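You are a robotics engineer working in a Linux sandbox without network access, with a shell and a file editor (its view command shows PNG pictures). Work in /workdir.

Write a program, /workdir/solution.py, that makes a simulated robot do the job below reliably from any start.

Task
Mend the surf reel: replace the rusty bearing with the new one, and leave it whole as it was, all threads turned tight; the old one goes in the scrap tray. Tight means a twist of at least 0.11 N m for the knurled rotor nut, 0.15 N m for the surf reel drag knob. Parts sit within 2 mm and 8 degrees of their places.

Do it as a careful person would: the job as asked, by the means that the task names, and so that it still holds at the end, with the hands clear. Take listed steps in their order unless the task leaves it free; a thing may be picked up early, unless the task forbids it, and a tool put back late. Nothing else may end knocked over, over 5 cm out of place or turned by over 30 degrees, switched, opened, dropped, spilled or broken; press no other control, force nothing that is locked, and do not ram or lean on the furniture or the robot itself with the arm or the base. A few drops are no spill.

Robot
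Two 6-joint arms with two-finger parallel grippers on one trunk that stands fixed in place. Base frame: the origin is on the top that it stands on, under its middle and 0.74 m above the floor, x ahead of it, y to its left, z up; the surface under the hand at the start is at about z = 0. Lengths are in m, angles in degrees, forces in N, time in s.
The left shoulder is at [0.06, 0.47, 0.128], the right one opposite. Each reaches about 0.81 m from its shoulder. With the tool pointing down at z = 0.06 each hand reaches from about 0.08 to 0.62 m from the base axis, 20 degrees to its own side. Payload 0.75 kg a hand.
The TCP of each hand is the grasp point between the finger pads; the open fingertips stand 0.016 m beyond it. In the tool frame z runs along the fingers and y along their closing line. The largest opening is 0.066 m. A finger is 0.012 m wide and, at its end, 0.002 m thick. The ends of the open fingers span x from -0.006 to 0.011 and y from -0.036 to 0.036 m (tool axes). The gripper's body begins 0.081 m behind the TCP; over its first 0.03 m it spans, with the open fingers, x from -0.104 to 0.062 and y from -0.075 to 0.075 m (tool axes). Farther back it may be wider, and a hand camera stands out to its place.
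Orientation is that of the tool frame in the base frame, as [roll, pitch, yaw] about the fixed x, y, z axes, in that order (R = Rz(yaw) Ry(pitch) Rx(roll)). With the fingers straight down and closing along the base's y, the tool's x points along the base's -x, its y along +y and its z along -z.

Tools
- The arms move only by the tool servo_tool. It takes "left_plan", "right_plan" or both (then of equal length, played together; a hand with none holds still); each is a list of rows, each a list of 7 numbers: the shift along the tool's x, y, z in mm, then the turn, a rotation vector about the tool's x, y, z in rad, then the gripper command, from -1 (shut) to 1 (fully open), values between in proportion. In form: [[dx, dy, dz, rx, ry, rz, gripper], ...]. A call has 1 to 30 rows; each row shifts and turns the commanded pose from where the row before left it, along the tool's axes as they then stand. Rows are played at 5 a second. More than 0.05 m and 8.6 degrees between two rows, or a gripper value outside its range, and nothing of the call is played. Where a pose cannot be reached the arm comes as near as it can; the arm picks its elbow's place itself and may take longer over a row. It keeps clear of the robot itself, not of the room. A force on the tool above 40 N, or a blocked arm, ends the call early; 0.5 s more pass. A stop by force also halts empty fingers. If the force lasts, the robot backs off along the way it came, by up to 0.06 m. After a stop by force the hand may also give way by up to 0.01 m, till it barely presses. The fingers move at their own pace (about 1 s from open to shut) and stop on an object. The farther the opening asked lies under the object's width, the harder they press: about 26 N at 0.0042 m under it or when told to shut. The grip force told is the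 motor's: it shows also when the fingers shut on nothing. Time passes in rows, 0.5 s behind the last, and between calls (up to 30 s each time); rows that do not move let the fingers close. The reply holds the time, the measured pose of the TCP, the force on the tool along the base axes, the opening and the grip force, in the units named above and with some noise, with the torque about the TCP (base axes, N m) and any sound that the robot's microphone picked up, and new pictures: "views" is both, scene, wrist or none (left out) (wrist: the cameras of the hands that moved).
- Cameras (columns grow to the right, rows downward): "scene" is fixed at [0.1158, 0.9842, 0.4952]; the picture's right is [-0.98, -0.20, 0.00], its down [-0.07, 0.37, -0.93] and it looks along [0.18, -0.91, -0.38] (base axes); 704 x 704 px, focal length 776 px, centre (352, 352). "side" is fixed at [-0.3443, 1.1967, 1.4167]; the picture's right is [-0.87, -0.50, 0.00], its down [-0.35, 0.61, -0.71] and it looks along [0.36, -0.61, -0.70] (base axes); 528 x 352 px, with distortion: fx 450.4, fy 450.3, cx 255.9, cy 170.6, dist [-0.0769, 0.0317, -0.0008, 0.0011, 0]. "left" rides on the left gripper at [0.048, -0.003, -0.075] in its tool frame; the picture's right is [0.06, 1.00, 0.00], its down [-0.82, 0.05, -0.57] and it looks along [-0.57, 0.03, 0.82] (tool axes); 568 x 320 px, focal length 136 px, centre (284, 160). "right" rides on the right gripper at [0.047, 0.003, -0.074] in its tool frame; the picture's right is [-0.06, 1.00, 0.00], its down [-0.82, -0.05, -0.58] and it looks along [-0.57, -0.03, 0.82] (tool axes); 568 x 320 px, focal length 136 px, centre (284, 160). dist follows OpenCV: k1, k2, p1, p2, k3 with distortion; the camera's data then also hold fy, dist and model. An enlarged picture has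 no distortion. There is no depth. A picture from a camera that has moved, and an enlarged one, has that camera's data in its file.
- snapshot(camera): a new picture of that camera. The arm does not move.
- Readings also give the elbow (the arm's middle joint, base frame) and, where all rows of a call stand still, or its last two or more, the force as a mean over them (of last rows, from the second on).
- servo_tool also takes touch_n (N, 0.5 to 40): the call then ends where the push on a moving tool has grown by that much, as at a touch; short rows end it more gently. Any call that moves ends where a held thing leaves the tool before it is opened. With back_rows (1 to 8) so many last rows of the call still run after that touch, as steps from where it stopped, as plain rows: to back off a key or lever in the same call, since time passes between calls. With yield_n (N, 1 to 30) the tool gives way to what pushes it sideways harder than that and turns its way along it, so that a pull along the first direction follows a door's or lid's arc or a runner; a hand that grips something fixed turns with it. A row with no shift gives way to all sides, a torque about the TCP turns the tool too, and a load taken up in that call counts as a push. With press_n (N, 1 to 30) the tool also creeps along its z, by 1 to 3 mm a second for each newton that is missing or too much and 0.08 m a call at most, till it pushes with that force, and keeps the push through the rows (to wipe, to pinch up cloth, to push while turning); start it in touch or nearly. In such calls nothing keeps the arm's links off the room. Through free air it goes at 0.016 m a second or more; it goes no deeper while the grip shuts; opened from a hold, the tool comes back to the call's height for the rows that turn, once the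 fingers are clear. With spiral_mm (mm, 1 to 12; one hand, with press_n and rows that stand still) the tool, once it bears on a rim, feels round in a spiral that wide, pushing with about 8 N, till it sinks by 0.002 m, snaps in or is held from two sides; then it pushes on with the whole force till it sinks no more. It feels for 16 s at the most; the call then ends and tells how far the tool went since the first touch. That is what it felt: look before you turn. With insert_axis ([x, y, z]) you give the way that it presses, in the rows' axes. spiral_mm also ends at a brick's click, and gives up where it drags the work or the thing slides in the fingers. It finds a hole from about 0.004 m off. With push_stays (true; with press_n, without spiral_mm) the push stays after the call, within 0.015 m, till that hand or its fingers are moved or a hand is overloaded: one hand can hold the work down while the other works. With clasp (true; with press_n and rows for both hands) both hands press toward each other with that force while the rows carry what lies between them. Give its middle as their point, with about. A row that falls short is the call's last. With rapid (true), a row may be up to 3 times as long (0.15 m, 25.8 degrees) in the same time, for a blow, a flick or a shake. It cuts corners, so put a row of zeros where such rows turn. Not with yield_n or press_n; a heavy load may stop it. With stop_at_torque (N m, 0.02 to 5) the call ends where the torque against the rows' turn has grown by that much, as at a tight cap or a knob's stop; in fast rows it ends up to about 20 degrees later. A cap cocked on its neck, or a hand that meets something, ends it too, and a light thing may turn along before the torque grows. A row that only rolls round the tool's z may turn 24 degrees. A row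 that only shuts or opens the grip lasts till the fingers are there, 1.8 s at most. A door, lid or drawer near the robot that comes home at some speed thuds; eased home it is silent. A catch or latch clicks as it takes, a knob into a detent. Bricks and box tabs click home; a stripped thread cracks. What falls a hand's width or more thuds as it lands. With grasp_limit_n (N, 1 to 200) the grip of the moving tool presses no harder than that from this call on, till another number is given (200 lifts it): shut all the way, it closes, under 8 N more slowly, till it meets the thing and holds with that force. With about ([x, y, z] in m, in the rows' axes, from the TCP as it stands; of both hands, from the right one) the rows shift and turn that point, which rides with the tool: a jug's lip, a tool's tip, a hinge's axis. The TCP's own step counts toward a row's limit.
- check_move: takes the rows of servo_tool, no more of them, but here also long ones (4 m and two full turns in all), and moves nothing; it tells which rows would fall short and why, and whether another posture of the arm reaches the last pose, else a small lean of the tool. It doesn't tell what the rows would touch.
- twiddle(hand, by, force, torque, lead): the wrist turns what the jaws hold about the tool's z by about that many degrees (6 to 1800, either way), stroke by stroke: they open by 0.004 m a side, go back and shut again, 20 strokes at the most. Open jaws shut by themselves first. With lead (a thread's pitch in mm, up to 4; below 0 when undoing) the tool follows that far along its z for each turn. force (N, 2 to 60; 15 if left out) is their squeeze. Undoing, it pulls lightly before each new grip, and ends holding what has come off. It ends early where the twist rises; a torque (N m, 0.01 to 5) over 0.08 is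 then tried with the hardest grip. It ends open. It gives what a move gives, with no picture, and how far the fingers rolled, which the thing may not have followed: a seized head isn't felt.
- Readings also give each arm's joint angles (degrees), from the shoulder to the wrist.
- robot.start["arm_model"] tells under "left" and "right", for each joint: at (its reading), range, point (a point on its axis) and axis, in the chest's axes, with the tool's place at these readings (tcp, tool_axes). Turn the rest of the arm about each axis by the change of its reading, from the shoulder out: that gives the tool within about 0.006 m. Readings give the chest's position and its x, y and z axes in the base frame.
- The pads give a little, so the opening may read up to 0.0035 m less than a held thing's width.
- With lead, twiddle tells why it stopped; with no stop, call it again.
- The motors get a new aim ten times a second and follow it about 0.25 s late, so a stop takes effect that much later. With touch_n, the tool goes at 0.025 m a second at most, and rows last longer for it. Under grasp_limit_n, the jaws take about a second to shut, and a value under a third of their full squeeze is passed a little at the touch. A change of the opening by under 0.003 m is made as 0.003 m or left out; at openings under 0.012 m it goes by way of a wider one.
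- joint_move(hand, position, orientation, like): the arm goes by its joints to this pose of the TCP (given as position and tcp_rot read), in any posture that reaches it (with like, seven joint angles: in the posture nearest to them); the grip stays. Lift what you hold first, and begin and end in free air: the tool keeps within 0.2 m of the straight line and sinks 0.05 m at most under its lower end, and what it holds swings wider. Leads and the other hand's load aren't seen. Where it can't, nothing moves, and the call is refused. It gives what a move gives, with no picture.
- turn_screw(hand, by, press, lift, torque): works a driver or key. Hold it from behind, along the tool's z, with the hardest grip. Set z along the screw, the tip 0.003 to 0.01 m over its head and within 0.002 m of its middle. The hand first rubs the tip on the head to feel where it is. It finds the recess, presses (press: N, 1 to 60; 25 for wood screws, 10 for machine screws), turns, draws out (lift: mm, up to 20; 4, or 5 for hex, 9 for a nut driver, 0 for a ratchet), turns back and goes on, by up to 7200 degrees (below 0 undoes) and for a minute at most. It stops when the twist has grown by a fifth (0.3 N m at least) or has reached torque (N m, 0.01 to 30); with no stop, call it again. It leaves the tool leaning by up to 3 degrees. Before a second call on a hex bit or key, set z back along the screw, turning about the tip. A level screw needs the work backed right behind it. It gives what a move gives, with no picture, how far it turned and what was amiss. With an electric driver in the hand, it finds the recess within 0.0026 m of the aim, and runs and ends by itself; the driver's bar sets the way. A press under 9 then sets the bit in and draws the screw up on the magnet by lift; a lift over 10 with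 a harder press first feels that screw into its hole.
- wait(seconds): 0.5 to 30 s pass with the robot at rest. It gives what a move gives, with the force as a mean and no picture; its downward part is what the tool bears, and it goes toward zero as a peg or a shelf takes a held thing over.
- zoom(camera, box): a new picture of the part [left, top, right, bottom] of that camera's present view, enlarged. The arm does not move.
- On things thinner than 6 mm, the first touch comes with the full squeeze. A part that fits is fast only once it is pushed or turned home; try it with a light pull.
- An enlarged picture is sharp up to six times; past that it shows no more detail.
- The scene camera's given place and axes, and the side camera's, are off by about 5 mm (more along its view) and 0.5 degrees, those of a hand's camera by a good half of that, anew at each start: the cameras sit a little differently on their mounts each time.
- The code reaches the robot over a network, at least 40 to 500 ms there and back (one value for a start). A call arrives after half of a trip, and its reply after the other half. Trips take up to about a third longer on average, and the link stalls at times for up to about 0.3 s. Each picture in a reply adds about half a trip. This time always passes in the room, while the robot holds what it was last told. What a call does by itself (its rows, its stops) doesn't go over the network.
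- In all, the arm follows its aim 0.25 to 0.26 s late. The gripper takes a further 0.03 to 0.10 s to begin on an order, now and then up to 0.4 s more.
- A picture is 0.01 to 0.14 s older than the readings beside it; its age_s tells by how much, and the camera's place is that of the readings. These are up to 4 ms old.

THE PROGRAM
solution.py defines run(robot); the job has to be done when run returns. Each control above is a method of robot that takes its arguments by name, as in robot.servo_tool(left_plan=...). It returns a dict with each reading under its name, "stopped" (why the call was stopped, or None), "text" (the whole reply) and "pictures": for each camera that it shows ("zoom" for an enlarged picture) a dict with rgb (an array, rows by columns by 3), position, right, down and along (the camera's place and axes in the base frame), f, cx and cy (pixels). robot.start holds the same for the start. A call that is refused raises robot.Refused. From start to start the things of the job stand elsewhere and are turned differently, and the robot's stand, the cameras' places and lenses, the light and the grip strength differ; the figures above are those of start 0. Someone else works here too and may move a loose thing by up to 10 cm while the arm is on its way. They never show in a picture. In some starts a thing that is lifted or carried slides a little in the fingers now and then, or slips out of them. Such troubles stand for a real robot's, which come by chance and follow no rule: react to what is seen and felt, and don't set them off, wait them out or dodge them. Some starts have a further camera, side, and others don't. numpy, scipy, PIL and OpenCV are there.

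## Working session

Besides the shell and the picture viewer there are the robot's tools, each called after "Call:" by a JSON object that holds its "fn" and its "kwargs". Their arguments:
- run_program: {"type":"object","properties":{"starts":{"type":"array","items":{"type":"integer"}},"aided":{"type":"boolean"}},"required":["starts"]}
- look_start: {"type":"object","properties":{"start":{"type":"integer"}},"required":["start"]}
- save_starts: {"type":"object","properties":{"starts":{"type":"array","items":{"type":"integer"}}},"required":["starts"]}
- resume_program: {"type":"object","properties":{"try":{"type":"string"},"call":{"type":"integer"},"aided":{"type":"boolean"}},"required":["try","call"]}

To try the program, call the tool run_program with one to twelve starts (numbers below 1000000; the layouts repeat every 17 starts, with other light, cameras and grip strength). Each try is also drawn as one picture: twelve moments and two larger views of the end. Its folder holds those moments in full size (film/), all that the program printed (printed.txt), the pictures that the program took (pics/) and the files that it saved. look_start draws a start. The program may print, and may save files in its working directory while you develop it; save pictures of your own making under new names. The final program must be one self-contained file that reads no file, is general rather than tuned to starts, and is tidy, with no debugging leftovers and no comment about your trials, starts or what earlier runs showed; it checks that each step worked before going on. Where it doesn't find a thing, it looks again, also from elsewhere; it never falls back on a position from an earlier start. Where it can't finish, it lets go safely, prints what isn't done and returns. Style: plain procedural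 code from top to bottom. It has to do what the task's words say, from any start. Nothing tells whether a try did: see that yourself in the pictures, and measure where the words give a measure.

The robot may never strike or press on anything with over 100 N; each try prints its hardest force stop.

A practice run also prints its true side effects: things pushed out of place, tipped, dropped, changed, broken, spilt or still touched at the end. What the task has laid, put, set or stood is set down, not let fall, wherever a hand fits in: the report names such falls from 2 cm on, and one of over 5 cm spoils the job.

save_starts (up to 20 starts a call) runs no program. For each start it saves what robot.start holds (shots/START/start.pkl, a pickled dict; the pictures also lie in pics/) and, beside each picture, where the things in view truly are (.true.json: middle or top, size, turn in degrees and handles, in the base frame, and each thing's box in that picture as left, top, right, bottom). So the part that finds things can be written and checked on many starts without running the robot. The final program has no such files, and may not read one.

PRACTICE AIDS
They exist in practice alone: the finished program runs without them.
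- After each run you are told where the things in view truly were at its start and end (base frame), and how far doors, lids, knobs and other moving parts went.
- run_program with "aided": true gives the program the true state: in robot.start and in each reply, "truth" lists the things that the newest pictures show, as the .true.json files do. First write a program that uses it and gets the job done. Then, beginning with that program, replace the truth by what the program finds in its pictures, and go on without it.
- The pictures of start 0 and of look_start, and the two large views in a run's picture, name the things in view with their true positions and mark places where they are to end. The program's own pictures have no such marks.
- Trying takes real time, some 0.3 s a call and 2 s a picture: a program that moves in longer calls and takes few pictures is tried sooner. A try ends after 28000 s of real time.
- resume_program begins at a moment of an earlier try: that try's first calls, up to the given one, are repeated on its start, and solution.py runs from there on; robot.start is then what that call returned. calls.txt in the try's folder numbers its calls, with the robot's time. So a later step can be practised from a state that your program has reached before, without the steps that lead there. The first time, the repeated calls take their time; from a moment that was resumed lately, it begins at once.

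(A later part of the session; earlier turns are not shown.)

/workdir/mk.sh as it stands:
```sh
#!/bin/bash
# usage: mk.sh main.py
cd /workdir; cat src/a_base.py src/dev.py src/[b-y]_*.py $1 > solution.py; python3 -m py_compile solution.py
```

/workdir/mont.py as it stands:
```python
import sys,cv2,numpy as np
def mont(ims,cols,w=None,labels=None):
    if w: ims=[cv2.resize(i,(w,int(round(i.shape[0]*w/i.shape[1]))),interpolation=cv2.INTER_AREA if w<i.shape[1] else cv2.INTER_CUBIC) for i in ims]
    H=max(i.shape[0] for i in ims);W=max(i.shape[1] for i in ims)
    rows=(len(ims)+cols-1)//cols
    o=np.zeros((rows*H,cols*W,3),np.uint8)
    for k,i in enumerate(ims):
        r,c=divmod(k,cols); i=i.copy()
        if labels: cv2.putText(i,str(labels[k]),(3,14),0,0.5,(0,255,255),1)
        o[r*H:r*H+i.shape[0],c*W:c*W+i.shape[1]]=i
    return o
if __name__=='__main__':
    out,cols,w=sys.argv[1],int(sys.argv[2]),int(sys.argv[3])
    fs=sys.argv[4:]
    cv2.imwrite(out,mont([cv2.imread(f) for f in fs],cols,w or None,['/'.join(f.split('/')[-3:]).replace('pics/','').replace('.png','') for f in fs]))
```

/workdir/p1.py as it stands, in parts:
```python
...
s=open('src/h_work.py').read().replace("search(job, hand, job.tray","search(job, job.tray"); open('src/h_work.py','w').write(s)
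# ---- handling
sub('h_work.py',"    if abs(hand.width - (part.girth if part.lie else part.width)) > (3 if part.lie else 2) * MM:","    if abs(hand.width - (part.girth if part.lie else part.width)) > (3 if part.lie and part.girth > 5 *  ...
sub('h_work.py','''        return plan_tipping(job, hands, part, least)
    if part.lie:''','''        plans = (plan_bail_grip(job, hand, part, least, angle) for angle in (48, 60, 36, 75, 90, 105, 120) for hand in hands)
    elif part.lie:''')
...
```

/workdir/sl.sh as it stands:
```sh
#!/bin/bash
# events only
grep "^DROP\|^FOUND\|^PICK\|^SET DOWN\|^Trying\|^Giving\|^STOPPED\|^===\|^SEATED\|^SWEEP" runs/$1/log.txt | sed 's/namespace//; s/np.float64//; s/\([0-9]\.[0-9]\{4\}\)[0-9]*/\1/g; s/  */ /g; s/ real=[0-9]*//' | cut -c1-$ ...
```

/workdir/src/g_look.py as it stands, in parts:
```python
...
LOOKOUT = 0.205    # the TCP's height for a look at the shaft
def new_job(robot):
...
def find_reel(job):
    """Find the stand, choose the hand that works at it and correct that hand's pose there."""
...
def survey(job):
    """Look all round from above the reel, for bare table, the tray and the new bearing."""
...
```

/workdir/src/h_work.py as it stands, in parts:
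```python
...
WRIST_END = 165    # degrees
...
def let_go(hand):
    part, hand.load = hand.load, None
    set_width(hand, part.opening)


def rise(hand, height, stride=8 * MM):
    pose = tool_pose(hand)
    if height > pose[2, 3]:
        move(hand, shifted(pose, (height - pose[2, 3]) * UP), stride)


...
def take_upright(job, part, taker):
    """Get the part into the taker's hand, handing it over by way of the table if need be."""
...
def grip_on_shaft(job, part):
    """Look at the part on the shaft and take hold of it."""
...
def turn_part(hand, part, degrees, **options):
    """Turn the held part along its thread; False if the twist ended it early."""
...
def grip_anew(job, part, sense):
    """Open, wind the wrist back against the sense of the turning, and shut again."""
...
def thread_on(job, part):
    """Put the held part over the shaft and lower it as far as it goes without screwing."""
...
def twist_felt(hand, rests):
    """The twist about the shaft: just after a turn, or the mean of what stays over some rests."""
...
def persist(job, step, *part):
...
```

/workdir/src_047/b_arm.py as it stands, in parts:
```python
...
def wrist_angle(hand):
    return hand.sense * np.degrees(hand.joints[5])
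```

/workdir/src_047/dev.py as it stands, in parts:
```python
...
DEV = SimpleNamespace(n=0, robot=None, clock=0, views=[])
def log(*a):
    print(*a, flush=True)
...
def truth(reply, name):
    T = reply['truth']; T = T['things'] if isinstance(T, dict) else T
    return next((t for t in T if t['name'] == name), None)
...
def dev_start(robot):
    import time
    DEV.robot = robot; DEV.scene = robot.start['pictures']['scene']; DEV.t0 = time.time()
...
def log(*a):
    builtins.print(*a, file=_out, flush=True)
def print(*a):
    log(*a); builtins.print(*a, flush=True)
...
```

View /workdir/m.png

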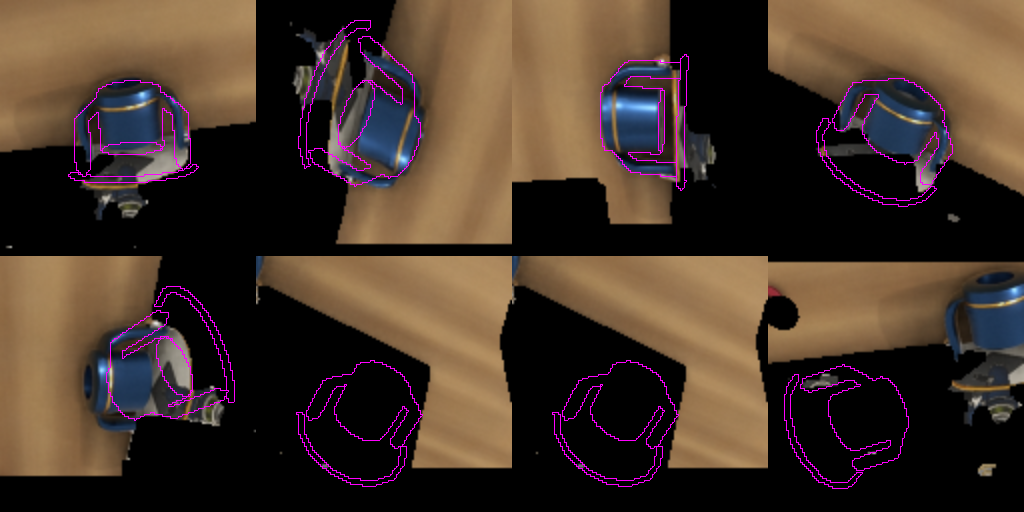

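Call:
{"fn": "run_program", "kwargs": {"starts": [100,101,102,103,104,105,106,107,108,109,110,111], "aided": true}}

```text
start 100: the program ran to its end; ended at 1412 s after 1112 calls; force stops 0; side effects: none; picture: runs/048_start100/film.png
truly, at the start (base frame, m): new bearing middle [0.196, -0.172, 0.005], turned -51.0 degrees; reel rotor middle [0.175, 0.02, 0.114], turned -90.0 degrees; surf reel spool middle [0.19, 0.02, 0.141], turned -90.0 degrees; surf reel drag knob middle [0.19, 0.02, 0.169], turned -90.0 degrees; scrap top [0.19, 0.21, 0.004], turned -90.0 degrees; scrap tray middle [0.19, 0.21, 0.012], turned -90.0 degrees; leaflet middle [0.414, 0.419, 0.133], turned -107.0 degrees
truly, at the end (base frame, m): new bearing middle [0.19, 0.02, 0.086], turned -31.0 degrees; reel rotor middle [0.175, 0.02, 0.114], turned -92.0 degrees; surf reel spool middle [0.19, 0.02, 0.141], turned 178.0 degrees; surf reel drag knob middle [0.19, 0.02, 0.169], turned 130.0 degrees; rusty bearing middle [0.189, 0.213, 0.009], turned 176.0 degrees; scrap top [0.19, 0.209, 0.004], turned -90.0 degrees; leaflet middle [0.414, 0.419, 0.133], turned -107.0 degrees; scrap tray middle [0.19, 0.209, 0.012], turned -90.0 degrees
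Trying again: the new bearing does not sit as it did
Trying again: the fingers did not close on the drag knob
The reel is mended.

start 101: the program ran to its end; ended at 1519 s after 1100 calls; force stops 0; side effects: none; picture: runs/048_start101/film.png
truly, at the start (base frame, m): new bearing middle [0.122, -0.269, 0.005], turned 77.0 degrees; reel rotor middle [0.175, -0.03, 0.114], turned -90.0 degrees; surf reel spool middle [0.19, -0.03, 0.141], turned -90.0 degrees; surf reel drag knob middle [0.19, -0.03, 0.169], turned -90.0 degrees; scrap top [0.19, 0.16, 0.004], turned -90.0 degrees; leaflet middle [0.439, 0.343, 0.133], turned -92.0 degrees; yellow ferrule cap middle [0.245, 0.71, 0.009], turned 90.0 degrees; tapered fore grip middle [0.275, 0.78, 0.017], turned -90.0 degrees
truly, at the end (base frame, m): new bearing middle [0.19, -0.03, 0.086], turned 73.0 degrees; reel rotor middle [0.176, -0.03, 0.114], turned -91.0 degrees; surf reel spool middle [0.19, -0.03, 0.141], turned 155.0 degrees; surf reel drag knob middle [0.19, -0.03, 0.169], turned 109.0 degrees; rusty bearing middle [0.188, 0.16, 0.009], turned 109.0 degrees; scrap top [0.19, 0.16, 0.004], turned -90.0 degrees; leaflet middle [0.439, 0.343, 0.133], turned -92.0 degrees
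The reel is mended.

start 102: the program ran to its end; ended at 1422 s after 1054 calls; force stops 0; side effects: none; picture: runs/048_start102/film.png
truly, at the start (base frame, m): new bearing middle [0.229, -0.115, 0.005], turned 141.0 degrees; reel rotor middle [0.225, 0.02, 0.114], turned -90.0 degrees; surf reel spool middle [0.24, 0.02, 0.141], turned -90.0 degrees; surf reel drag knob middle [0.24, 0.02, 0.169], turned -90.0 degrees; scrap top [0.24, 0.21, 0.004], turned -90.0 degrees; scrap tray middle [0.24, 0.21, 0.012], turned -90.0 degrees; leaflet middle [0.529, 0.33, 0.133], turned -96.0 degrees
truly, at the end (base frame, m): new bearing middle [0.24, 0.02, 0.086], turned 63.0 degrees; reel rotor middle [0.225, 0.02, 0.114], turned -91.0 degrees; surf reel spool middle [0.239, 0.02, 0.141], turned 174.0 degrees; surf reel drag knob middle [0.24, 0.02, 0.169], turned -75.0 degrees; rusty bearing middle [0.24, 0.211, 0.009], turned -178.0 degrees; scrap top [0.24, 0.209, 0.004], turned -90.0 degrees; leaflet middle [0.529, 0.33, 0.133], turned -96.0 degrees; scrap tray middle [0.24, 0.209, 0.012], turned -90.0 degrees
Trying again: stopped in row 13 (left hand): the held thing left the tool; the commanded pose is now the measured one
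Trying again: the drag knob is not where it was
The reel is mended.

start 103: the program ran to its end; ended at 1294 s after 964 calls; force stops 0; side effects: none; picture: runs/048_start103/film.png
truly, at the start (base frame, m): new bearing middle [0.482, -0.169, 0.005], turned 61.0 degrees; reel rotor middle [0.275, -0.18, 0.114], turned -90.0 degrees; surf reel spool middle [0.29, -0.18, 0.141], turned -90.0 degrees; surf reel drag knob middle [0.29, -0.18, 0.169], turned -90.0 degrees; scrap top [0.29, 0.01, 0.004], turned -90.0 degrees; yellow ferrule cap middle [0.345, 0.56, 0.009], turned 90.0 degrees; winding check middle [0.245, 0.56, 0.005], turned -90.0 degrees; tapered fore grip middle [0.375, 0.63, 0.017], turned -90.0 degrees; red lock nut middle [0.245, 0.63, 0.007], turned 90.0 degrees; reel seat middle [0.375, 0.7, 0.037], turned -90.0 degrees
truly, at the end (base frame, m): new bearing middle [0.29, -0.179, 0.086], turned 155.0 degrees; reel rotor middle [0.276, -0.179, 0.114], turned -92.0 degrees; surf reel spool middle [0.289, -0.18, 0.141], turned 176.0 degrees; surf reel drag knob middle [0.29, -0.18, 0.169], turned 128.0 degrees; rusty bearing middle [0.289, 0.014, 0.009], turned -5.0 degrees; scrap top [0.29, 0.011, 0.004], turned -90.0 degrees; yellow ferrule cap middle [0.345, 0.56, 0.009], turned 90.0 degrees; winding check middle [0.245, 0.56, 0.005], turned -90.0 degrees; tapered fore grip middle [0.375, 0.63, 0.017], turned -90.0 degrees; red lock nut middle [0.245, 0.63, 0.007], turned 90.0 degrees; reel seat middle [0.375, 0.7, 0.037], turned -90.0 degrees
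The reel is mended.

start 104: the program ran to its end; ended at 1612 s after 1008 calls; force stops 0; side effects: none; picture: runs/048_start104/film.png
truly, at the start (base frame, m): new bearing middle [0.253, -0.124, 0.005], turned 154.0 degrees; reel rotor middle [0.225, 0.02, 0.114], turned -90.0 degrees; surf reel spool middle [0.24, 0.02, 0.141], turned -90.0 degrees; surf reel drag knob middle [0.24, 0.02, 0.169], turned -90.0 degrees; scrap top [0.24, 0.21, 0.004], turned -90.0 degrees; scrap tray middle [0.24, 0.21, 0.012], turned -90.0 degrees; leaflet middle [0.496, 0.337, 0.133], turned -93.0 degrees
truly, at the end (base frame, m): new bearing middle [0.24, 0.02, 0.086], turned 136.0 degrees; reel rotor middle [0.225, 0.02, 0.114], turned -89.0 degrees; surf reel spool middle [0.24, 0.02, 0.141], turned -178.0 degrees; surf reel drag knob middle [0.24, 0.02, 0.169], turned 129.0 degrees; scrap top [0.24, 0.213, 0.004], turned -90.0 degrees; leaflet middle [0.496, 0.337, 0.133], turned -93.0 degrees; scrap tray middle [0.24, 0.213, 0.012], turned -90.0 degrees
Trying again: stopped in row 21 (left hand): the held thing left the tool; the commanded pose is now the measured one
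Trying again: the new bearing slipped out
Trying again: stopped in row 1 (right hand): the held thing left the tool; the commanded pose is now the measured one
The reel is mended.

start 105: the program ran to its end; ended at 1527 s after 997 calls; force stops 0; side effects: none; picture: runs/048_start105/film.png
truly, at the start (base frame, m): new bearing middle [0.354, -0.172, 0.005], turned 168.0 degrees; reel rotor middle [0.275, -0.08, 0.114], turned -90.0 degrees; surf reel spool middle [0.29, -0.08, 0.141], turned -90.0 degrees; surf reel drag knob middle [0.29, -0.08, 0.169], turned -90.0 degrees; scrap top [0.29, 0.11, 0.004], turned -90.0 degrees; yellow ferrule cap middle [0.345, 0.66, 0.009], turned 90.0 degrees; winding check middle [0.245, 0.66, 0.005], turned -90.0 degrees; tapered fore grip middle [0.375, 0.73, 0.017], turned -90.0 degrees; red lock nut middle [0.245, 0.73, 0.007], turned 90.0 degrees; scrap tray middle [0.29, 0.11, 0.012], turned -90.0 degrees
truly, at the end (base frame, m): new bearing middle [0.29, -0.08, 0.086], turned -22.0 degrees; reel rotor middle [0.275, -0.08, 0.114], turned -90.0 degrees; surf reel spool middle [0.289, -0.08, 0.141], turned 172.0 degrees; surf reel drag knob middle [0.29, -0.08, 0.169], turned 130.0 degrees; rusty bearing middle [0.281, 0.111, 0.009], turned -80.0 degrees; scrap top [0.29, 0.11, 0.004], turned -90.0 degrees; winding check middle [0.245, 0.66, 0.005], turned -90.0 degrees; red lock nut middle [0.245, 0.73, 0.007], turned 90.0 degrees
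Trying again: the rotor is not where it was
The reel is mended.

start 106: the program ran to its end; ended at 1492 s after 991 calls; force stops 0; side effects: none; picture: runs/048_start106/film.png
truly, at the start (base frame, m): new bearing middle [0.34, 0.004, 0.005], turned -77.0 degrees; reel rotor middle [0.275, -0.08, 0.114], turned -90.0 degrees; surf reel spool middle [0.29, -0.08, 0.141], turned -90.0 degrees; surf reel drag knob middle [0.29, -0.08, 0.169], turned -90.0 degrees; scrap top [0.29, 0.11, 0.004], turned -90.0 degrees; yellow ferrule cap middle [0.345, 0.66, 0.009], turned 90.0 degrees; winding check middle [0.245, 0.66, 0.005], turned -90.0 degrees; scrap tray middle [0.29, 0.11, 0.012], turned -90.0 degrees; tapered fore grip middle [0.375, 0.73, 0.017], turned -90.0 degrees; red lock nut middle [0.245, 0.73, 0.007], turned 90.0 degrees; reel seat middle [0.375, 0.8, 0.037], turned -90.0 degrees
truly, at the end (base frame, m): new bearing middle [0.29, -0.079, 0.086], turned -82.0 degrees; reel rotor middle [0.275, -0.08, 0.114], turned -90.0 degrees; surf reel spool middle [0.289, -0.08, 0.141], turned 172.0 degrees; surf reel drag knob middle [0.29, -0.08, 0.169], turned 132.0 degrees; rusty bearing middle [0.286, 0.109, 0.009], turned -92.0 degrees; scrap top [0.29, 0.111, 0.004], turned -90.0 degrees; yellow ferrule cap middle [0.345, 0.66, 0.009], turned 90.0 degrees; winding check middle [0.245, 0.66, 0.005], turned -90.0 degrees; tapered fore grip middle [0.375, 0.73, 0.017], turned -90.0 degrees
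Trying again: the drag knob is not where it was
The reel is mended.

start 107: the program ran to its end; ended at 1496 s after 1099 calls; force stops 0; side effects: none; picture: runs/048_start107/film.png
truly, at the start (base frame, m): new bearing middle [0.367, -0.12, 0.005], turned -133.0 degrees; reel rotor middle [0.225, 0.02, 0.114], turned -90.0 degrees; surf reel spool middle [0.24, 0.02, 0.141], turned -90.0 degrees; surf reel drag knob middle [0.24, 0.02, 0.169], turned -90.0 degrees; scrap top [0.24, 0.21, 0.004], turned -90.0 degrees; scrap tray middle [0.24, 0.21, 0.012], turned -90.0 degrees; leaflet middle [0.513, 0.241, 0.133], turned -73.0 degrees
truly, at the end (base frame, m): new bearing middle [0.24, 0.02, 0.086], turned 84.0 degrees; reel rotor middle [0.226, 0.02, 0.114], turned -91.0 degrees; surf reel spool middle [0.24, 0.02, 0.141], turned 174.0 degrees; surf reel drag knob middle [0.24, 0.02, 0.169], turned 119.0 degrees; rusty bearing middle [0.243, 0.213, 0.009], turned -179.0 degrees; scrap top [0.24, 0.21, 0.004], turned -90.0 degrees; leaflet middle [0.513, 0.241, 0.133], turned -73.0 degrees; scrap tray middle [0.24, 0.21, 0.012], turned -90.0 degrees
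Trying again: the rotor is not where it was
Trying again: the arm fell short
The reel is mended.

start 108: the program ran to its end; ended at 1414 s after 977 calls; force stops 0; side effects: none; picture: runs/048_start108/film.png
truly, at the start (base frame, m): new bearing middle [0.116, -0.021, 0.005], turned 87.0 degrees; reel rotor middle [0.275, -0.08, 0.114], turned -90.0 degrees; surf reel spool middle [0.29, -0.08, 0.141], turned -90.0 degrees; surf reel drag knob middle [0.29, -0.08, 0.169], turned -90.0 degrees; scrap top [0.29, 0.11, 0.004], turned -90.0 degrees; yellow ferrule cap middle [0.345, 0.66, 0.009], turned 90.0 degrees; winding check middle [0.245, 0.66, 0.005], turned -90.0 degrees; tapered fore grip middle [0.375, 0.73, 0.017], turned -90.0 degrees; red lock nut middle [0.245, 0.73, 0.007], turned 90.0 degrees; scrap tray middle [0.29, 0.11, 0.012], turned -90.0 degrees; leaflet middle [0.547, 0.097, 0.133], turned -86.0 degrees
truly, at the end (base frame, m): new bearing middle [0.29, -0.08, 0.086], turned 49.0 degrees; reel rotor middle [0.275, -0.08, 0.114], turned -89.0 degrees; surf reel spool middle [0.29, -0.08, 0.141], turned 176.0 degrees; surf reel drag knob middle [0.29, -0.08, 0.169], turned 126.0 degrees; rusty bearing middle [0.29, 0.106, 0.009], turned -91.0 degrees; scrap top [0.29, 0.11, 0.004], turned -90.0 degrees; yellow ferrule cap middle [0.345, 0.66, 0.009], turned 90.0 degrees; winding check middle [0.245, 0.66, 0.005], turned -90.0 degrees; tapered fore grip middle [0.375, 0.73, 0.017], turned -90.0 degrees
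The reel is mended.

start 109: the program ran to its end; ended at 1350 s after 1013 calls; force stops 0; side effects: none; picture: runs/048_start109/film.png
truly, at the start (base frame, m): new bearing middle [0.425, -0.065, 0.005], turned 69.0 degrees; reel rotor middle [0.275, 0.02, 0.114], turned -90.0 degrees; surf reel spool middle [0.29, 0.02, 0.141], turned -90.0 degrees; surf reel drag knob middle [0.29, 0.02, 0.169], turned -90.0 degrees; scrap top [0.29, 0.21, 0.004], turned -90.0 degrees; scrap tray middle [0.29, 0.21, 0.012], turned -90.0 degrees; leaflet middle [0.508, 0.323, 0.133], turned -104.0 degrees
truly, at the end (base frame, m): new bearing middle [0.29, 0.02, 0.086], turned 23.0 degrees; reel rotor middle [0.275, 0.019, 0.114], turned -89.0 degrees; surf reel spool middle [0.291, 0.02, 0.141], turned 162.0 degrees; surf reel drag knob middle [0.29, 0.02, 0.169], turned 111.0 degrees; rusty bearing middle [0.29, 0.211, 0.009], turned -178.0 degrees; scrap top [0.291, 0.209, 0.004], turned -90.0 degrees; leaflet middle [0.508, 0.323, 0.133], turned -104.0 degrees; scrap tray middle [0.291, 0.209, 0.012], turned -90.0 degrees
The reel is mended.

start 110: the program ran to its end; ended at 1277 s after 963 calls; force stops 0; side effects: none; picture: runs/048_start110/film.png
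truly, at the start (base frame, m): new bearing middle [0.172, -0.167, 0.005], turned 144.0 degrees; reel rotor middle [0.175, -0.08, 0.114], turned -90.0 degrees; surf reel spool middle [0.19, -0.08, 0.141], turned -90.0 degrees; surf reel drag knob middle [0.19, -0.08, 0.169], turned -90.0 degrees; scrap top [0.19, 0.11, 0.004], turned -90.0 degrees; yellow ferrule cap middle [0.245, 0.66, 0.009], turned 90.0 degrees; winding check middle [0.145, 0.66, 0.005], turned -90.0 degrees; tapered fore grip middle [0.275, 0.73, 0.017], turned -90.0 degrees; leaflet middle [0.505, 0.203, 0.133], turned -88.0 degrees; red lock nut middle [0.145, 0.73, 0.007], turned 90.0 degrees; reel seat middle [0.275, 0.8, 0.037], turned -90.0 degrees
truly, at the end (base frame, m): new bearing middle [0.19, -0.08, 0.086], turned -35.0 degrees; reel rotor middle [0.176, -0.08, 0.114], turned -91.0 degrees; surf reel spool middle [0.19, -0.08, 0.141], turned 170.0 degrees; surf reel drag knob middle [0.19, -0.08, 0.169], turned 104.0 degrees; rusty bearing middle [0.186, 0.112, 0.009], turned -2.0 degrees; scrap top [0.19, 0.11, 0.004], turned -90.0 degrees; leaflet middle [0.505, 0.203, 0.133], turned -88.0 degrees; yellow ferrule cap middle [0.245, 0.66, 0.009], turned 90.0 degrees; winding check middle [0.145, 0.66, 0.005], turned -90.0 degrees; tapered fore grip middle [0.275, 0.73, 0.017], turned -90.0 degrees
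The reel is mended.

start 111: the program ran to its end; ended at 1417 s after 1041 calls; force stops 0; side effects: none; picture: runs/048_start111/film.png
truly, at the start (base frame, m): new bearing middle [0.3, -0.123, 0.005], turned 138.0 degrees; reel rotor middle [0.275, 0.02, 0.114], turned -90.0 degrees; surf reel spool middle [0.29, 0.02, 0.141], turned -90.0 degrees; surf reel drag knob middle [0.29, 0.02, 0.169], turned -90.0 degrees; scrap top [0.29, 0.21, 0.004], turned -90.0 degrees; scrap tray middle [0.29, 0.21, 0.012], turned -90.0 degrees; leaflet middle [0.61, 0.223, 0.133], turned -86.0 degrees
truly, at the end (base frame, m): reel rotor middle [0.275, 0.02, 0.114], turned -90.0 degrees; surf reel spool middle [0.29, 0.02, 0.141], turned -152.0 degrees; surf reel drag knob middle [0.29, 0.02, 0.169], turned 67.0 degrees; rusty bearing middle [0.29, 0.208, 0.009], turned -180.0 degrees; scrap top [0.29, 0.21, 0.004], turned -90.0 degrees; scrap tray middle [0.29, 0.21, 0.012], turned -90.0 degrees; leaflet middle [0.61, 0.223, 0.133], turned -86.0 degrees
The reel is mended.
```

```bash
cd /workdir; grep -h "T surf reel spool" runs/048_start103/log.txt | uniq
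```

```text
     T surf reel spool [0.29, -0.18, 0.141] -90.0 0
     T surf reel spool [0.29, -0.18, 0.142] -90.0 0
     T surf reel spool [0.17, -0.188, 0.024] -27.0 0
     T surf reel spool [0.29, -0.181, 0.142] -89.0 0
     T surf reel spool [0.289, -0.18, 0.141] 176.0 0
```

```bash
cd /workdir && for s in 100 102 104 105 106 107; do echo "#### $s"; ./sl.sh 048_start$s 150 | grep -B3 -A4 "^Trying" | head -40; done
```

```text
#### 100
=== put on the new bearing t=596 view=42
PICK new bearing right [ 0.1896 -0.176 -0.0012] 75 [0. 0.] 0.0329 None
SEATED new bearing [ -0.0774 0.4752 103.2738] 81.8831 None 0
Trying again: the new bearing does not sit as it did
SET DOWN new bearing right [ 0.22 -0.1 0. ]
PICK new bearing right [ 0.2201 -0.1018 -0.0003] -15 [0. 0.] 0.0148 None
SEATED new bearing [-0.3283 0.7183 79.5851] 81.8831 None 0
=== put on the rotor t=802 view=50
--
SEATED spool [ 0.2598 0.0548 117.8985] 117.7328 None 0
=== put on the drag knob t=1166 view=71
PICK drag knob right [ 0.3413 -0.1296 -0.0006] 88 [0. 0.] 0.0227 None
Trying again: the fingers did not close on the drag knob
FOUND drag knob [ 0.3173 -0.198 0.0001] None
PICK drag knob right [ 0.3173 -0.198 0.0001] 90 [0. 0.] 0.0890 None
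SEATED drag knob [ 0.1638 0.0549 159.1756] 159.8114 -48.0088 1546.1501
=== end t=1404 view=76
#### 102
=== take off the drag knob t=83 view=21
SET DOWN drag knob left [0.16 0.19 0. ]
STOPPED t 195.4 p [188.7 128.1 248.9] tilt [ 0.1 -0.7] yaw 26.9 F [0.5, -0.8, -0.5] T [0.03, -0.03, -0.03] w 0.0 25.9 stopped in row 13 (left hand): t
Trying again: stopped in row 13 (left hand): the held thing left the tool; the commanded pose is now the measured one
FOUND drag knob [0.1316 0.1394 0. ] (tilt=147, way=(9.3))
=== take off the spool t=203 view=24
SET DOWN spool left [0.33 0.12 0. ]
=== take off the shim washer t=243 view=26
--
SET DOWN drag knob left [0.15 0.25 0. ]
FOUND drag knob [0.1236 0.2431 0.0001] None
PICK drag knob left [0.1236 0.2431 0.0001] -90 [0. 0.] 0.0323 None
Trying again: the drag knob is not where it was
FOUND drag knob [0.0643 0.2812 0.0001] None
PICK drag knob left [0.0643 0.2812 0.0001] -90 [ 0. 15.] 0.0467 None
SET DOWN drag knob left [0.14 0.18 0. ]
PICK drag knob left [ 0.1392 0.1798 -0.0006] -105 [0. 0.] 0.0160 None
#### 104
SET DOWN rotor nut left [0.33 0.24 0. ]
=== take off the rotor t=488 view=30
STOPPED t 526.5 p [241.2 21. 219. ] tilt [-0.3 0.3] yaw -94.0 F [0.0, 1.5, -1.6] T [-0.08, -0.09, 0.06] w 0.0 25.5 stopped in row 21 (left hand): the 
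Trying again: stopped in row 21 (left hand): the held thing left the tool; the commanded pose is now the measured one
SET DOWN rotor left [0.26 0.36 0. ]
=== scrap the rusty bearing t=581 view=38
SET DOWN rusty bearing left [0.241 0.2135 0.004 ]
=== have the drag knob at hand t=675 view=42
--
=== have the rotor nut at hand t=675 view=42
=== put on the new bearing t=675 view=42
PICK new bearing right [ 0.2484 -0.1203 -0.002 ] -75 [0. 0.] 0.0190 None
Trying again: the new bearing slipped out
STOPPED t 712.4 p [ 250.5 -123.3 26.3] tilt [-0.4 -0.3] yaw -75.9 F [0.3, 1.4, -1.2] T [-0.03, 0.01, -0.01] w 0.0 26.0 stopped in row 1 (right hand): 
Trying again: stopped in row 1 (right hand): the held thing left the tool; the commanded pose is now the measured one
FOUND new bearing [ 0.2488 -0.1227 0.0005] None
PICK new bearing right [ 0.2488 -0.1227 0.0005] -75 [0. 0.] 0.0197 None
SET DOWN new bearing right [0.14 0.03 0. ]
PICK new bearing left [ 0.1417 0.0293 -0.0007] -195 [0. 0.] 0.0102 None
#### 105
SEATED new bearing [ 0.1031 0.8676 80.2912] 81.9139 None 0
=== put on the rotor t=741 view=37
PICK rotor right [ 0.4096 -0.3592 -0.0043] -268 [0. 0.] 0.0470 None
Trying again: the rotor is not where it was
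FOUND rotor [ 0.3491 -0.4133 -0.0032] None
PICK rotor right [ 0.3491 -0.4133 -0.0032] 90 [0. 0.] 0.0552 None
SEATED rotor [-0.3509 0.3947 81.6419] 81.5840 -267.0 0
=== put on the rotor nut t=831 view=45
#### 106
SEATED spool [ 0.1225 -0.4911 117.323 ] 117.6938 None 0
=== put on the drag knob t=1129 view=54
PICK drag knob right [ 0.3691 -0.2502 -0.0001] 88 [0. 0.] 0.0301 None
Trying again: the drag knob is not where it was
FOUND drag knob [ 0.3362 -0.2995 -0. ] None
PICK drag knob right [ 0.3362 -0.2995 -0. ] 90 [0. 0.] 0.0575 None
SEATED drag knob [ 0.3996 -0.159 159.6784] 159.8692 -53.9163 1539.4434
=== end t=1485 view=62
#### 107
SEATED new bearing [ 0.0151 0.0016 80.8934] 81.7225 None 0
=== put on the rotor t=776 view=47
PICK rotor left [ 0.2598 0.3606 -0.0033] -88 [0. 0.] 0.0577 None
Trying again: the rotor is not where it was
FOUND rotor [ 0.3101 0.3408 -0.001 ] None
PICK rotor left [ 0.3101 0.3408 -0.001 ] -90 [0. 0.] 0.0486 None
SEATED rotor [-0.3481 -0.7836 81.9427] 81.9667 86.9999 0
=== put on the rotor nut t=896 view=59
--
=== square up the rotor t=1085 view=62
SEATED rotor [ 0.2364 -0.3838 81.8698] 81.9667 -146.0 0
STOPPED t 1101.4 p [238.5 24.8 124.3] tilt [-0.1 0.9] yaw -242.6 F [-2.2, 8.2, 6.5] T [0.2, -0.03, 0.05] w 0.047 33.0 ['left hand out of reach, approa
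Trying again: the arm fell short
SEATED rotor [ 0.1005 -0.2988 82.2256] 81.9667 -242.0 0
SEATED rotor [ 0.4091 -0.4541 81.8825] 81.9667 88.0 0
=== put on the shim washer t=1136 view=72
PICK shim washer left [ 0.3304 0.2005 -0.0022] -90 [0. 0.] 0.0111 None
```

```bash
cd /workdir && ls runs/048_start103/ runs/048_start103/film runs/048_start103/fits | head -120 | tr '\n' ' '; python3 mont.py m.png 3 500 $(ls runs/048_start103/fits/*spool*.jpg | head -6)
```

```text
runs/048_start103/: calls.txt film film.png fits log.txt map.png pics printed.txt solution.py views  runs/048_start103/film: 00_0s.png 01_52s.png 02_89s.png 03_141s.png 04_201s.png 05_311s.png 06_427s.png 07_620s.png 08_726s.png 09_901s.png 10_1055s.png 11_1294s.png  runs/048_start103/fits: 001_mount.jpg 002_mount.jpg 003_mount.jpg 005_stand.jpg 006_stand.jpg 007_stand.jpg 038_bearing.jpg 039_knob.jpg 040_knob.jpg 041_spool.jpg 042_spool.jpg 043_washer.jpg 044_washer.jpg 045_rotor.jpg 047_nut.jpg 048_nut.jpg 049_rotor.jpg 051_rotor.jpg 053_bearing.jpg 055_bearing.jpg 057_bearing.jpg 058_bearing.jpg 059_bearing.jpg 060_bearing.jpg 061_bearing.jpg 062_rotor.jpg 064_rotor.jpg 065_rotor.jpg 067_nut.jpg 068_nut.jpg 069_nut.jpg 070_rotor.jpg 072_washer.jpg 073_washer.jpg 074_washer.jpg 075_spool.jpg 076_spool.jpg 077_spool.jpg 078_knob.jpg 079_knob.jpg 080_knob.jpg 
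```

View /workdir/m.png

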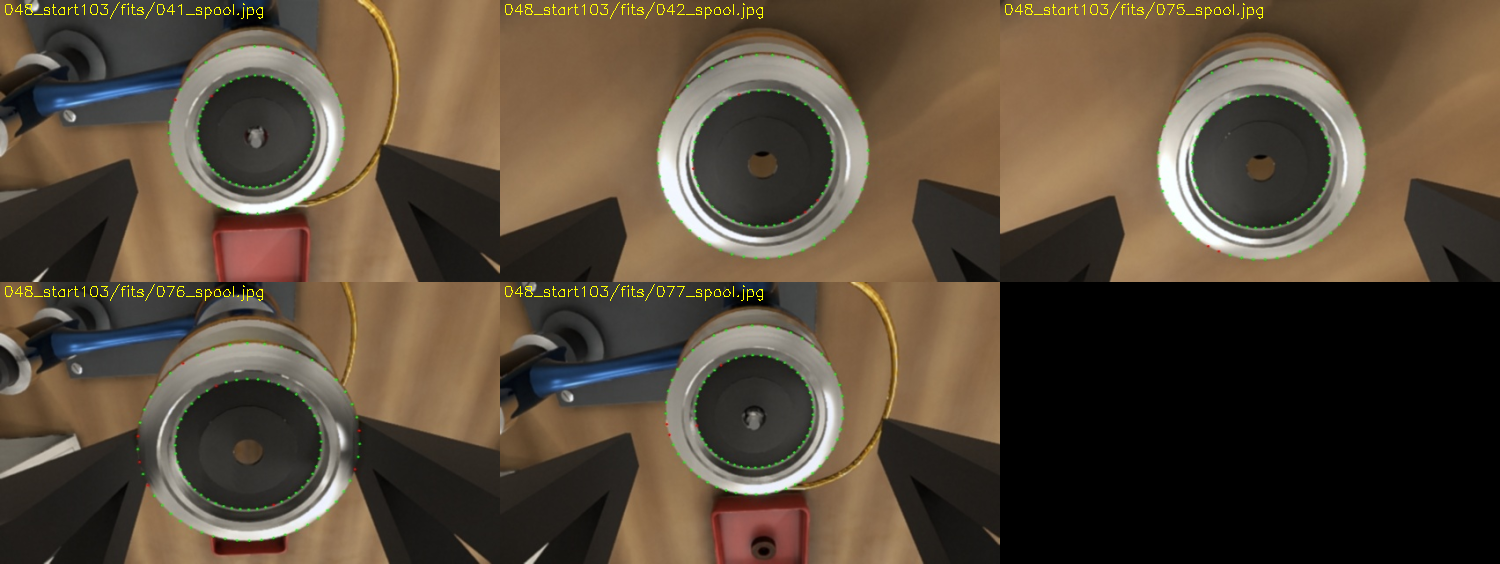

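```bash
cd /workdir && for s in 100 101 102 103 104 105 106 107 108 109 110 111; do echo "## $s"; python3 - $s <<'EOF'
import sys,re
L=open('runs/048_start%s/log.txt'%sys.argv[1]).read()
for name in ('put on the rotor nut','put on the drag knob'):
    seg=L.split('=== '+name)[1].split('===')[0]
    t=re.findall(r'tighten (\S+): (\S+) drag (\S+) z (\S+)',seg)
    i=next((k for k in range(len(t)) if all(float(x[1])>0.04 for x in t[k:])),0)
    t=t[max(i-1,0):]
    print('  ',name[-4:],t[0][0],'..',t[-1][0],'drag',t[-1][2],' '.join('%d'%(float(x[1])*100) for x in t[::max(1,len(t)//16)]),'| last',t[-1][1])
EOF
done
```

```text
## 100
    nut 2138 .. 2169 drag 0.035 2 13 14 14 12 9 14 16 | last 0.162
   knob 1479 .. 1546 drag 0.038 2 4 11 7 6 7 8 10 9 9 8 10 10 13 13 10 15 14 16 18 19 19 19 21 | last 0.212
## 101
    nut 2187 .. 2208 drag 0.040 -1 7 7 10 16 | last 0.160
   knob 1506 .. 1562 drag 0.040 2 4 6 5 5 5 6 8 6 7 11 8 7 8 11 12 13 13 14 16 17 16 19 20 19 23 | last 0.233
## 102
    nut 2258 .. 2276 drag 0.035 3 10 12 16 | last 0.162
   knob 1506 .. 1568 drag 0.030 4 6 6 6 5 6 8 5 8 10 8 10 10 11 12 11 12 15 15 17 15 19 18 17 20 | last 0.207
## 103
    nut 2259 .. 2277 drag 0.035 3 10 10 16 | last 0.162
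   knob 1478 .. 1541 drag 0.030 3 6 6 5 5 7 7 7 7 8 9 8 12 11 12 10 11 13 13 15 15 14 17 19 18 19 22 | last 0.223
## 104
    nut 2139 .. 2157 drag 0.035 3 11 12 15 | last 0.158
   knob 1491 .. 1544 drag 0.028 3 5 8 7 5 7 7 9 7 8 9 11 10 12 9 10 14 13 17 15 15 18 17 19 22 | last 0.226
## 105
    nut 2139 .. 2163 drag 0.030 4 9 10 12 13 17 | last 0.170
   knob 1485 .. 1543 drag 0.033 2 5 5 6 8 7 6 9 8 8 9 10 8 10 15 12 13 14 12 16 17 17 17 20 19 19 | last 0.191
## 106
    nut 2132 .. 2156 drag 0.025 3 7 9 11 14 15 | last 0.155
   knob 1482 .. 1539 drag 0.033 3 5 4 7 5 6 6 7 7 6 7 9 9 10 10 12 11 11 13 14 18 18 17 19 20 21 | last 0.214
## 107
    nut 2187 .. 2215 drag 0.025 0 5 7 11 11 12 17 | last 0.178
   knob 1501 .. 1554 drag 0.033 3 4 12 7 9 9 9 13 9 9 8 8 12 13 13 16 15 15 16 18 18 22 | last 0.221
## 108
    nut 2264 .. 2295 drag 0.015 0 5 5 8 10 14 12 16 | last 0.165
   knob 1478 .. 1549 drag 0.030 2 5 11 4 5 6 7 9 9 9 9 9 12 9 12 14 12 18 16 16 17 18 18 20 22 | last 0.220
## 109
    nut 2138 .. 2156 drag 0.040 4 10 13 17 | last 0.177
   knob 1515 .. 1562 drag 0.035 3 6 6 7 7 6 6 7 7 9 10 12 9 11 14 16 17 16 17 19 17 21 | last 0.215
## 110
    nut 2150 .. 2175 drag 0.025 1 5 8 14 14 17 | last 0.175
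   knob 1505 .. 1567 drag 0.035 3 7 4 5 7 7 7 8 9 8 10 9 10 13 12 11 14 13 14 15 18 19 19 18 20 | last 0.208
## 111
    nut 2151 .. 2178 drag 0.030 -3 8 7 12 11 15 17 | last 0.173
   knob 1539 .. 1608 drag 0.028 2 4 11 5 7 9 8 8 11 8 10 13 11 12 12 15 13 16 18 17 17 19 19 20 26 | last 0.262
```

```bash
cd /workdir && cat > y5.py <<'EOF'
def probe(job, part, name, upto, limit, tag):
    h = job.worker; out = []
    for k in range(limit):
        if wrist_angle(h) > WRIST_END - 10: grip_anew(job, part, 1)
        turn_part(h, part, 4)
        tw = twist_felt(h, 3)
        z = h.robot.snapshot(camera=h.name); t = truth(z, name); s = truth(z, 'surf reel spool') or truth(z, 'reel rotor')
        out.append('%s/%s:%d' % (t and int(t['yaw']), s and int(s['yaw']), 100 * tw))
        if 'heard' in h.reply['text']: out.append('HEARD')
        if tw > upto: break
    print(tag, ' '.join(out))
def run(robot):
    dev_start(robot); job = new_job(robot); P = job.parts; DEV.job = job
    find_reel(job); survey(job); h = job.worker
    for part, name, upto in ((P.knob, 'surf reel drag knob', .27), (P.nut, 'knurled rotor nut', .25)):
        grip_on_shaft(job, part)
        probe(job, part, name, upto, 14, 'first ' + part.name)
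        grip_anew(job, part, -1); turn_part(h, part, -170 if wrist_angle(h) > 10 else -WRIST_END - wrist_angle(h))
        grip_anew(job, part, 1); turn_part(h, part, 60)
        probe(job, part, name, upto + .05, 50, 'again ' + part.name)
        let_go(h); rise(h, LOOKOUT)
        if part is P.knob:
            for p in (P.knob, P.spool, P.washer): persist(job, take_off, p)
    for p in (P.washer, P.spool): persist(job, put_on, p)
    part = P.knob; take_upright(job, part, h); thread_on(job, part)
    while part.wound < 1400:
        grip_anew(job, part, 1); turn_part(h, part, min(WRIST_END - wrist_angle(h), 1401 - part.wound))
    grip_anew(job, part, 1)
    probe(job, part, 'surf reel drag knob', .36, 75, 'last knob')
    let_go(h); rise(h, LOOKOUT)
EOF
./mk.sh y5.py
```

```text
(no output)
```

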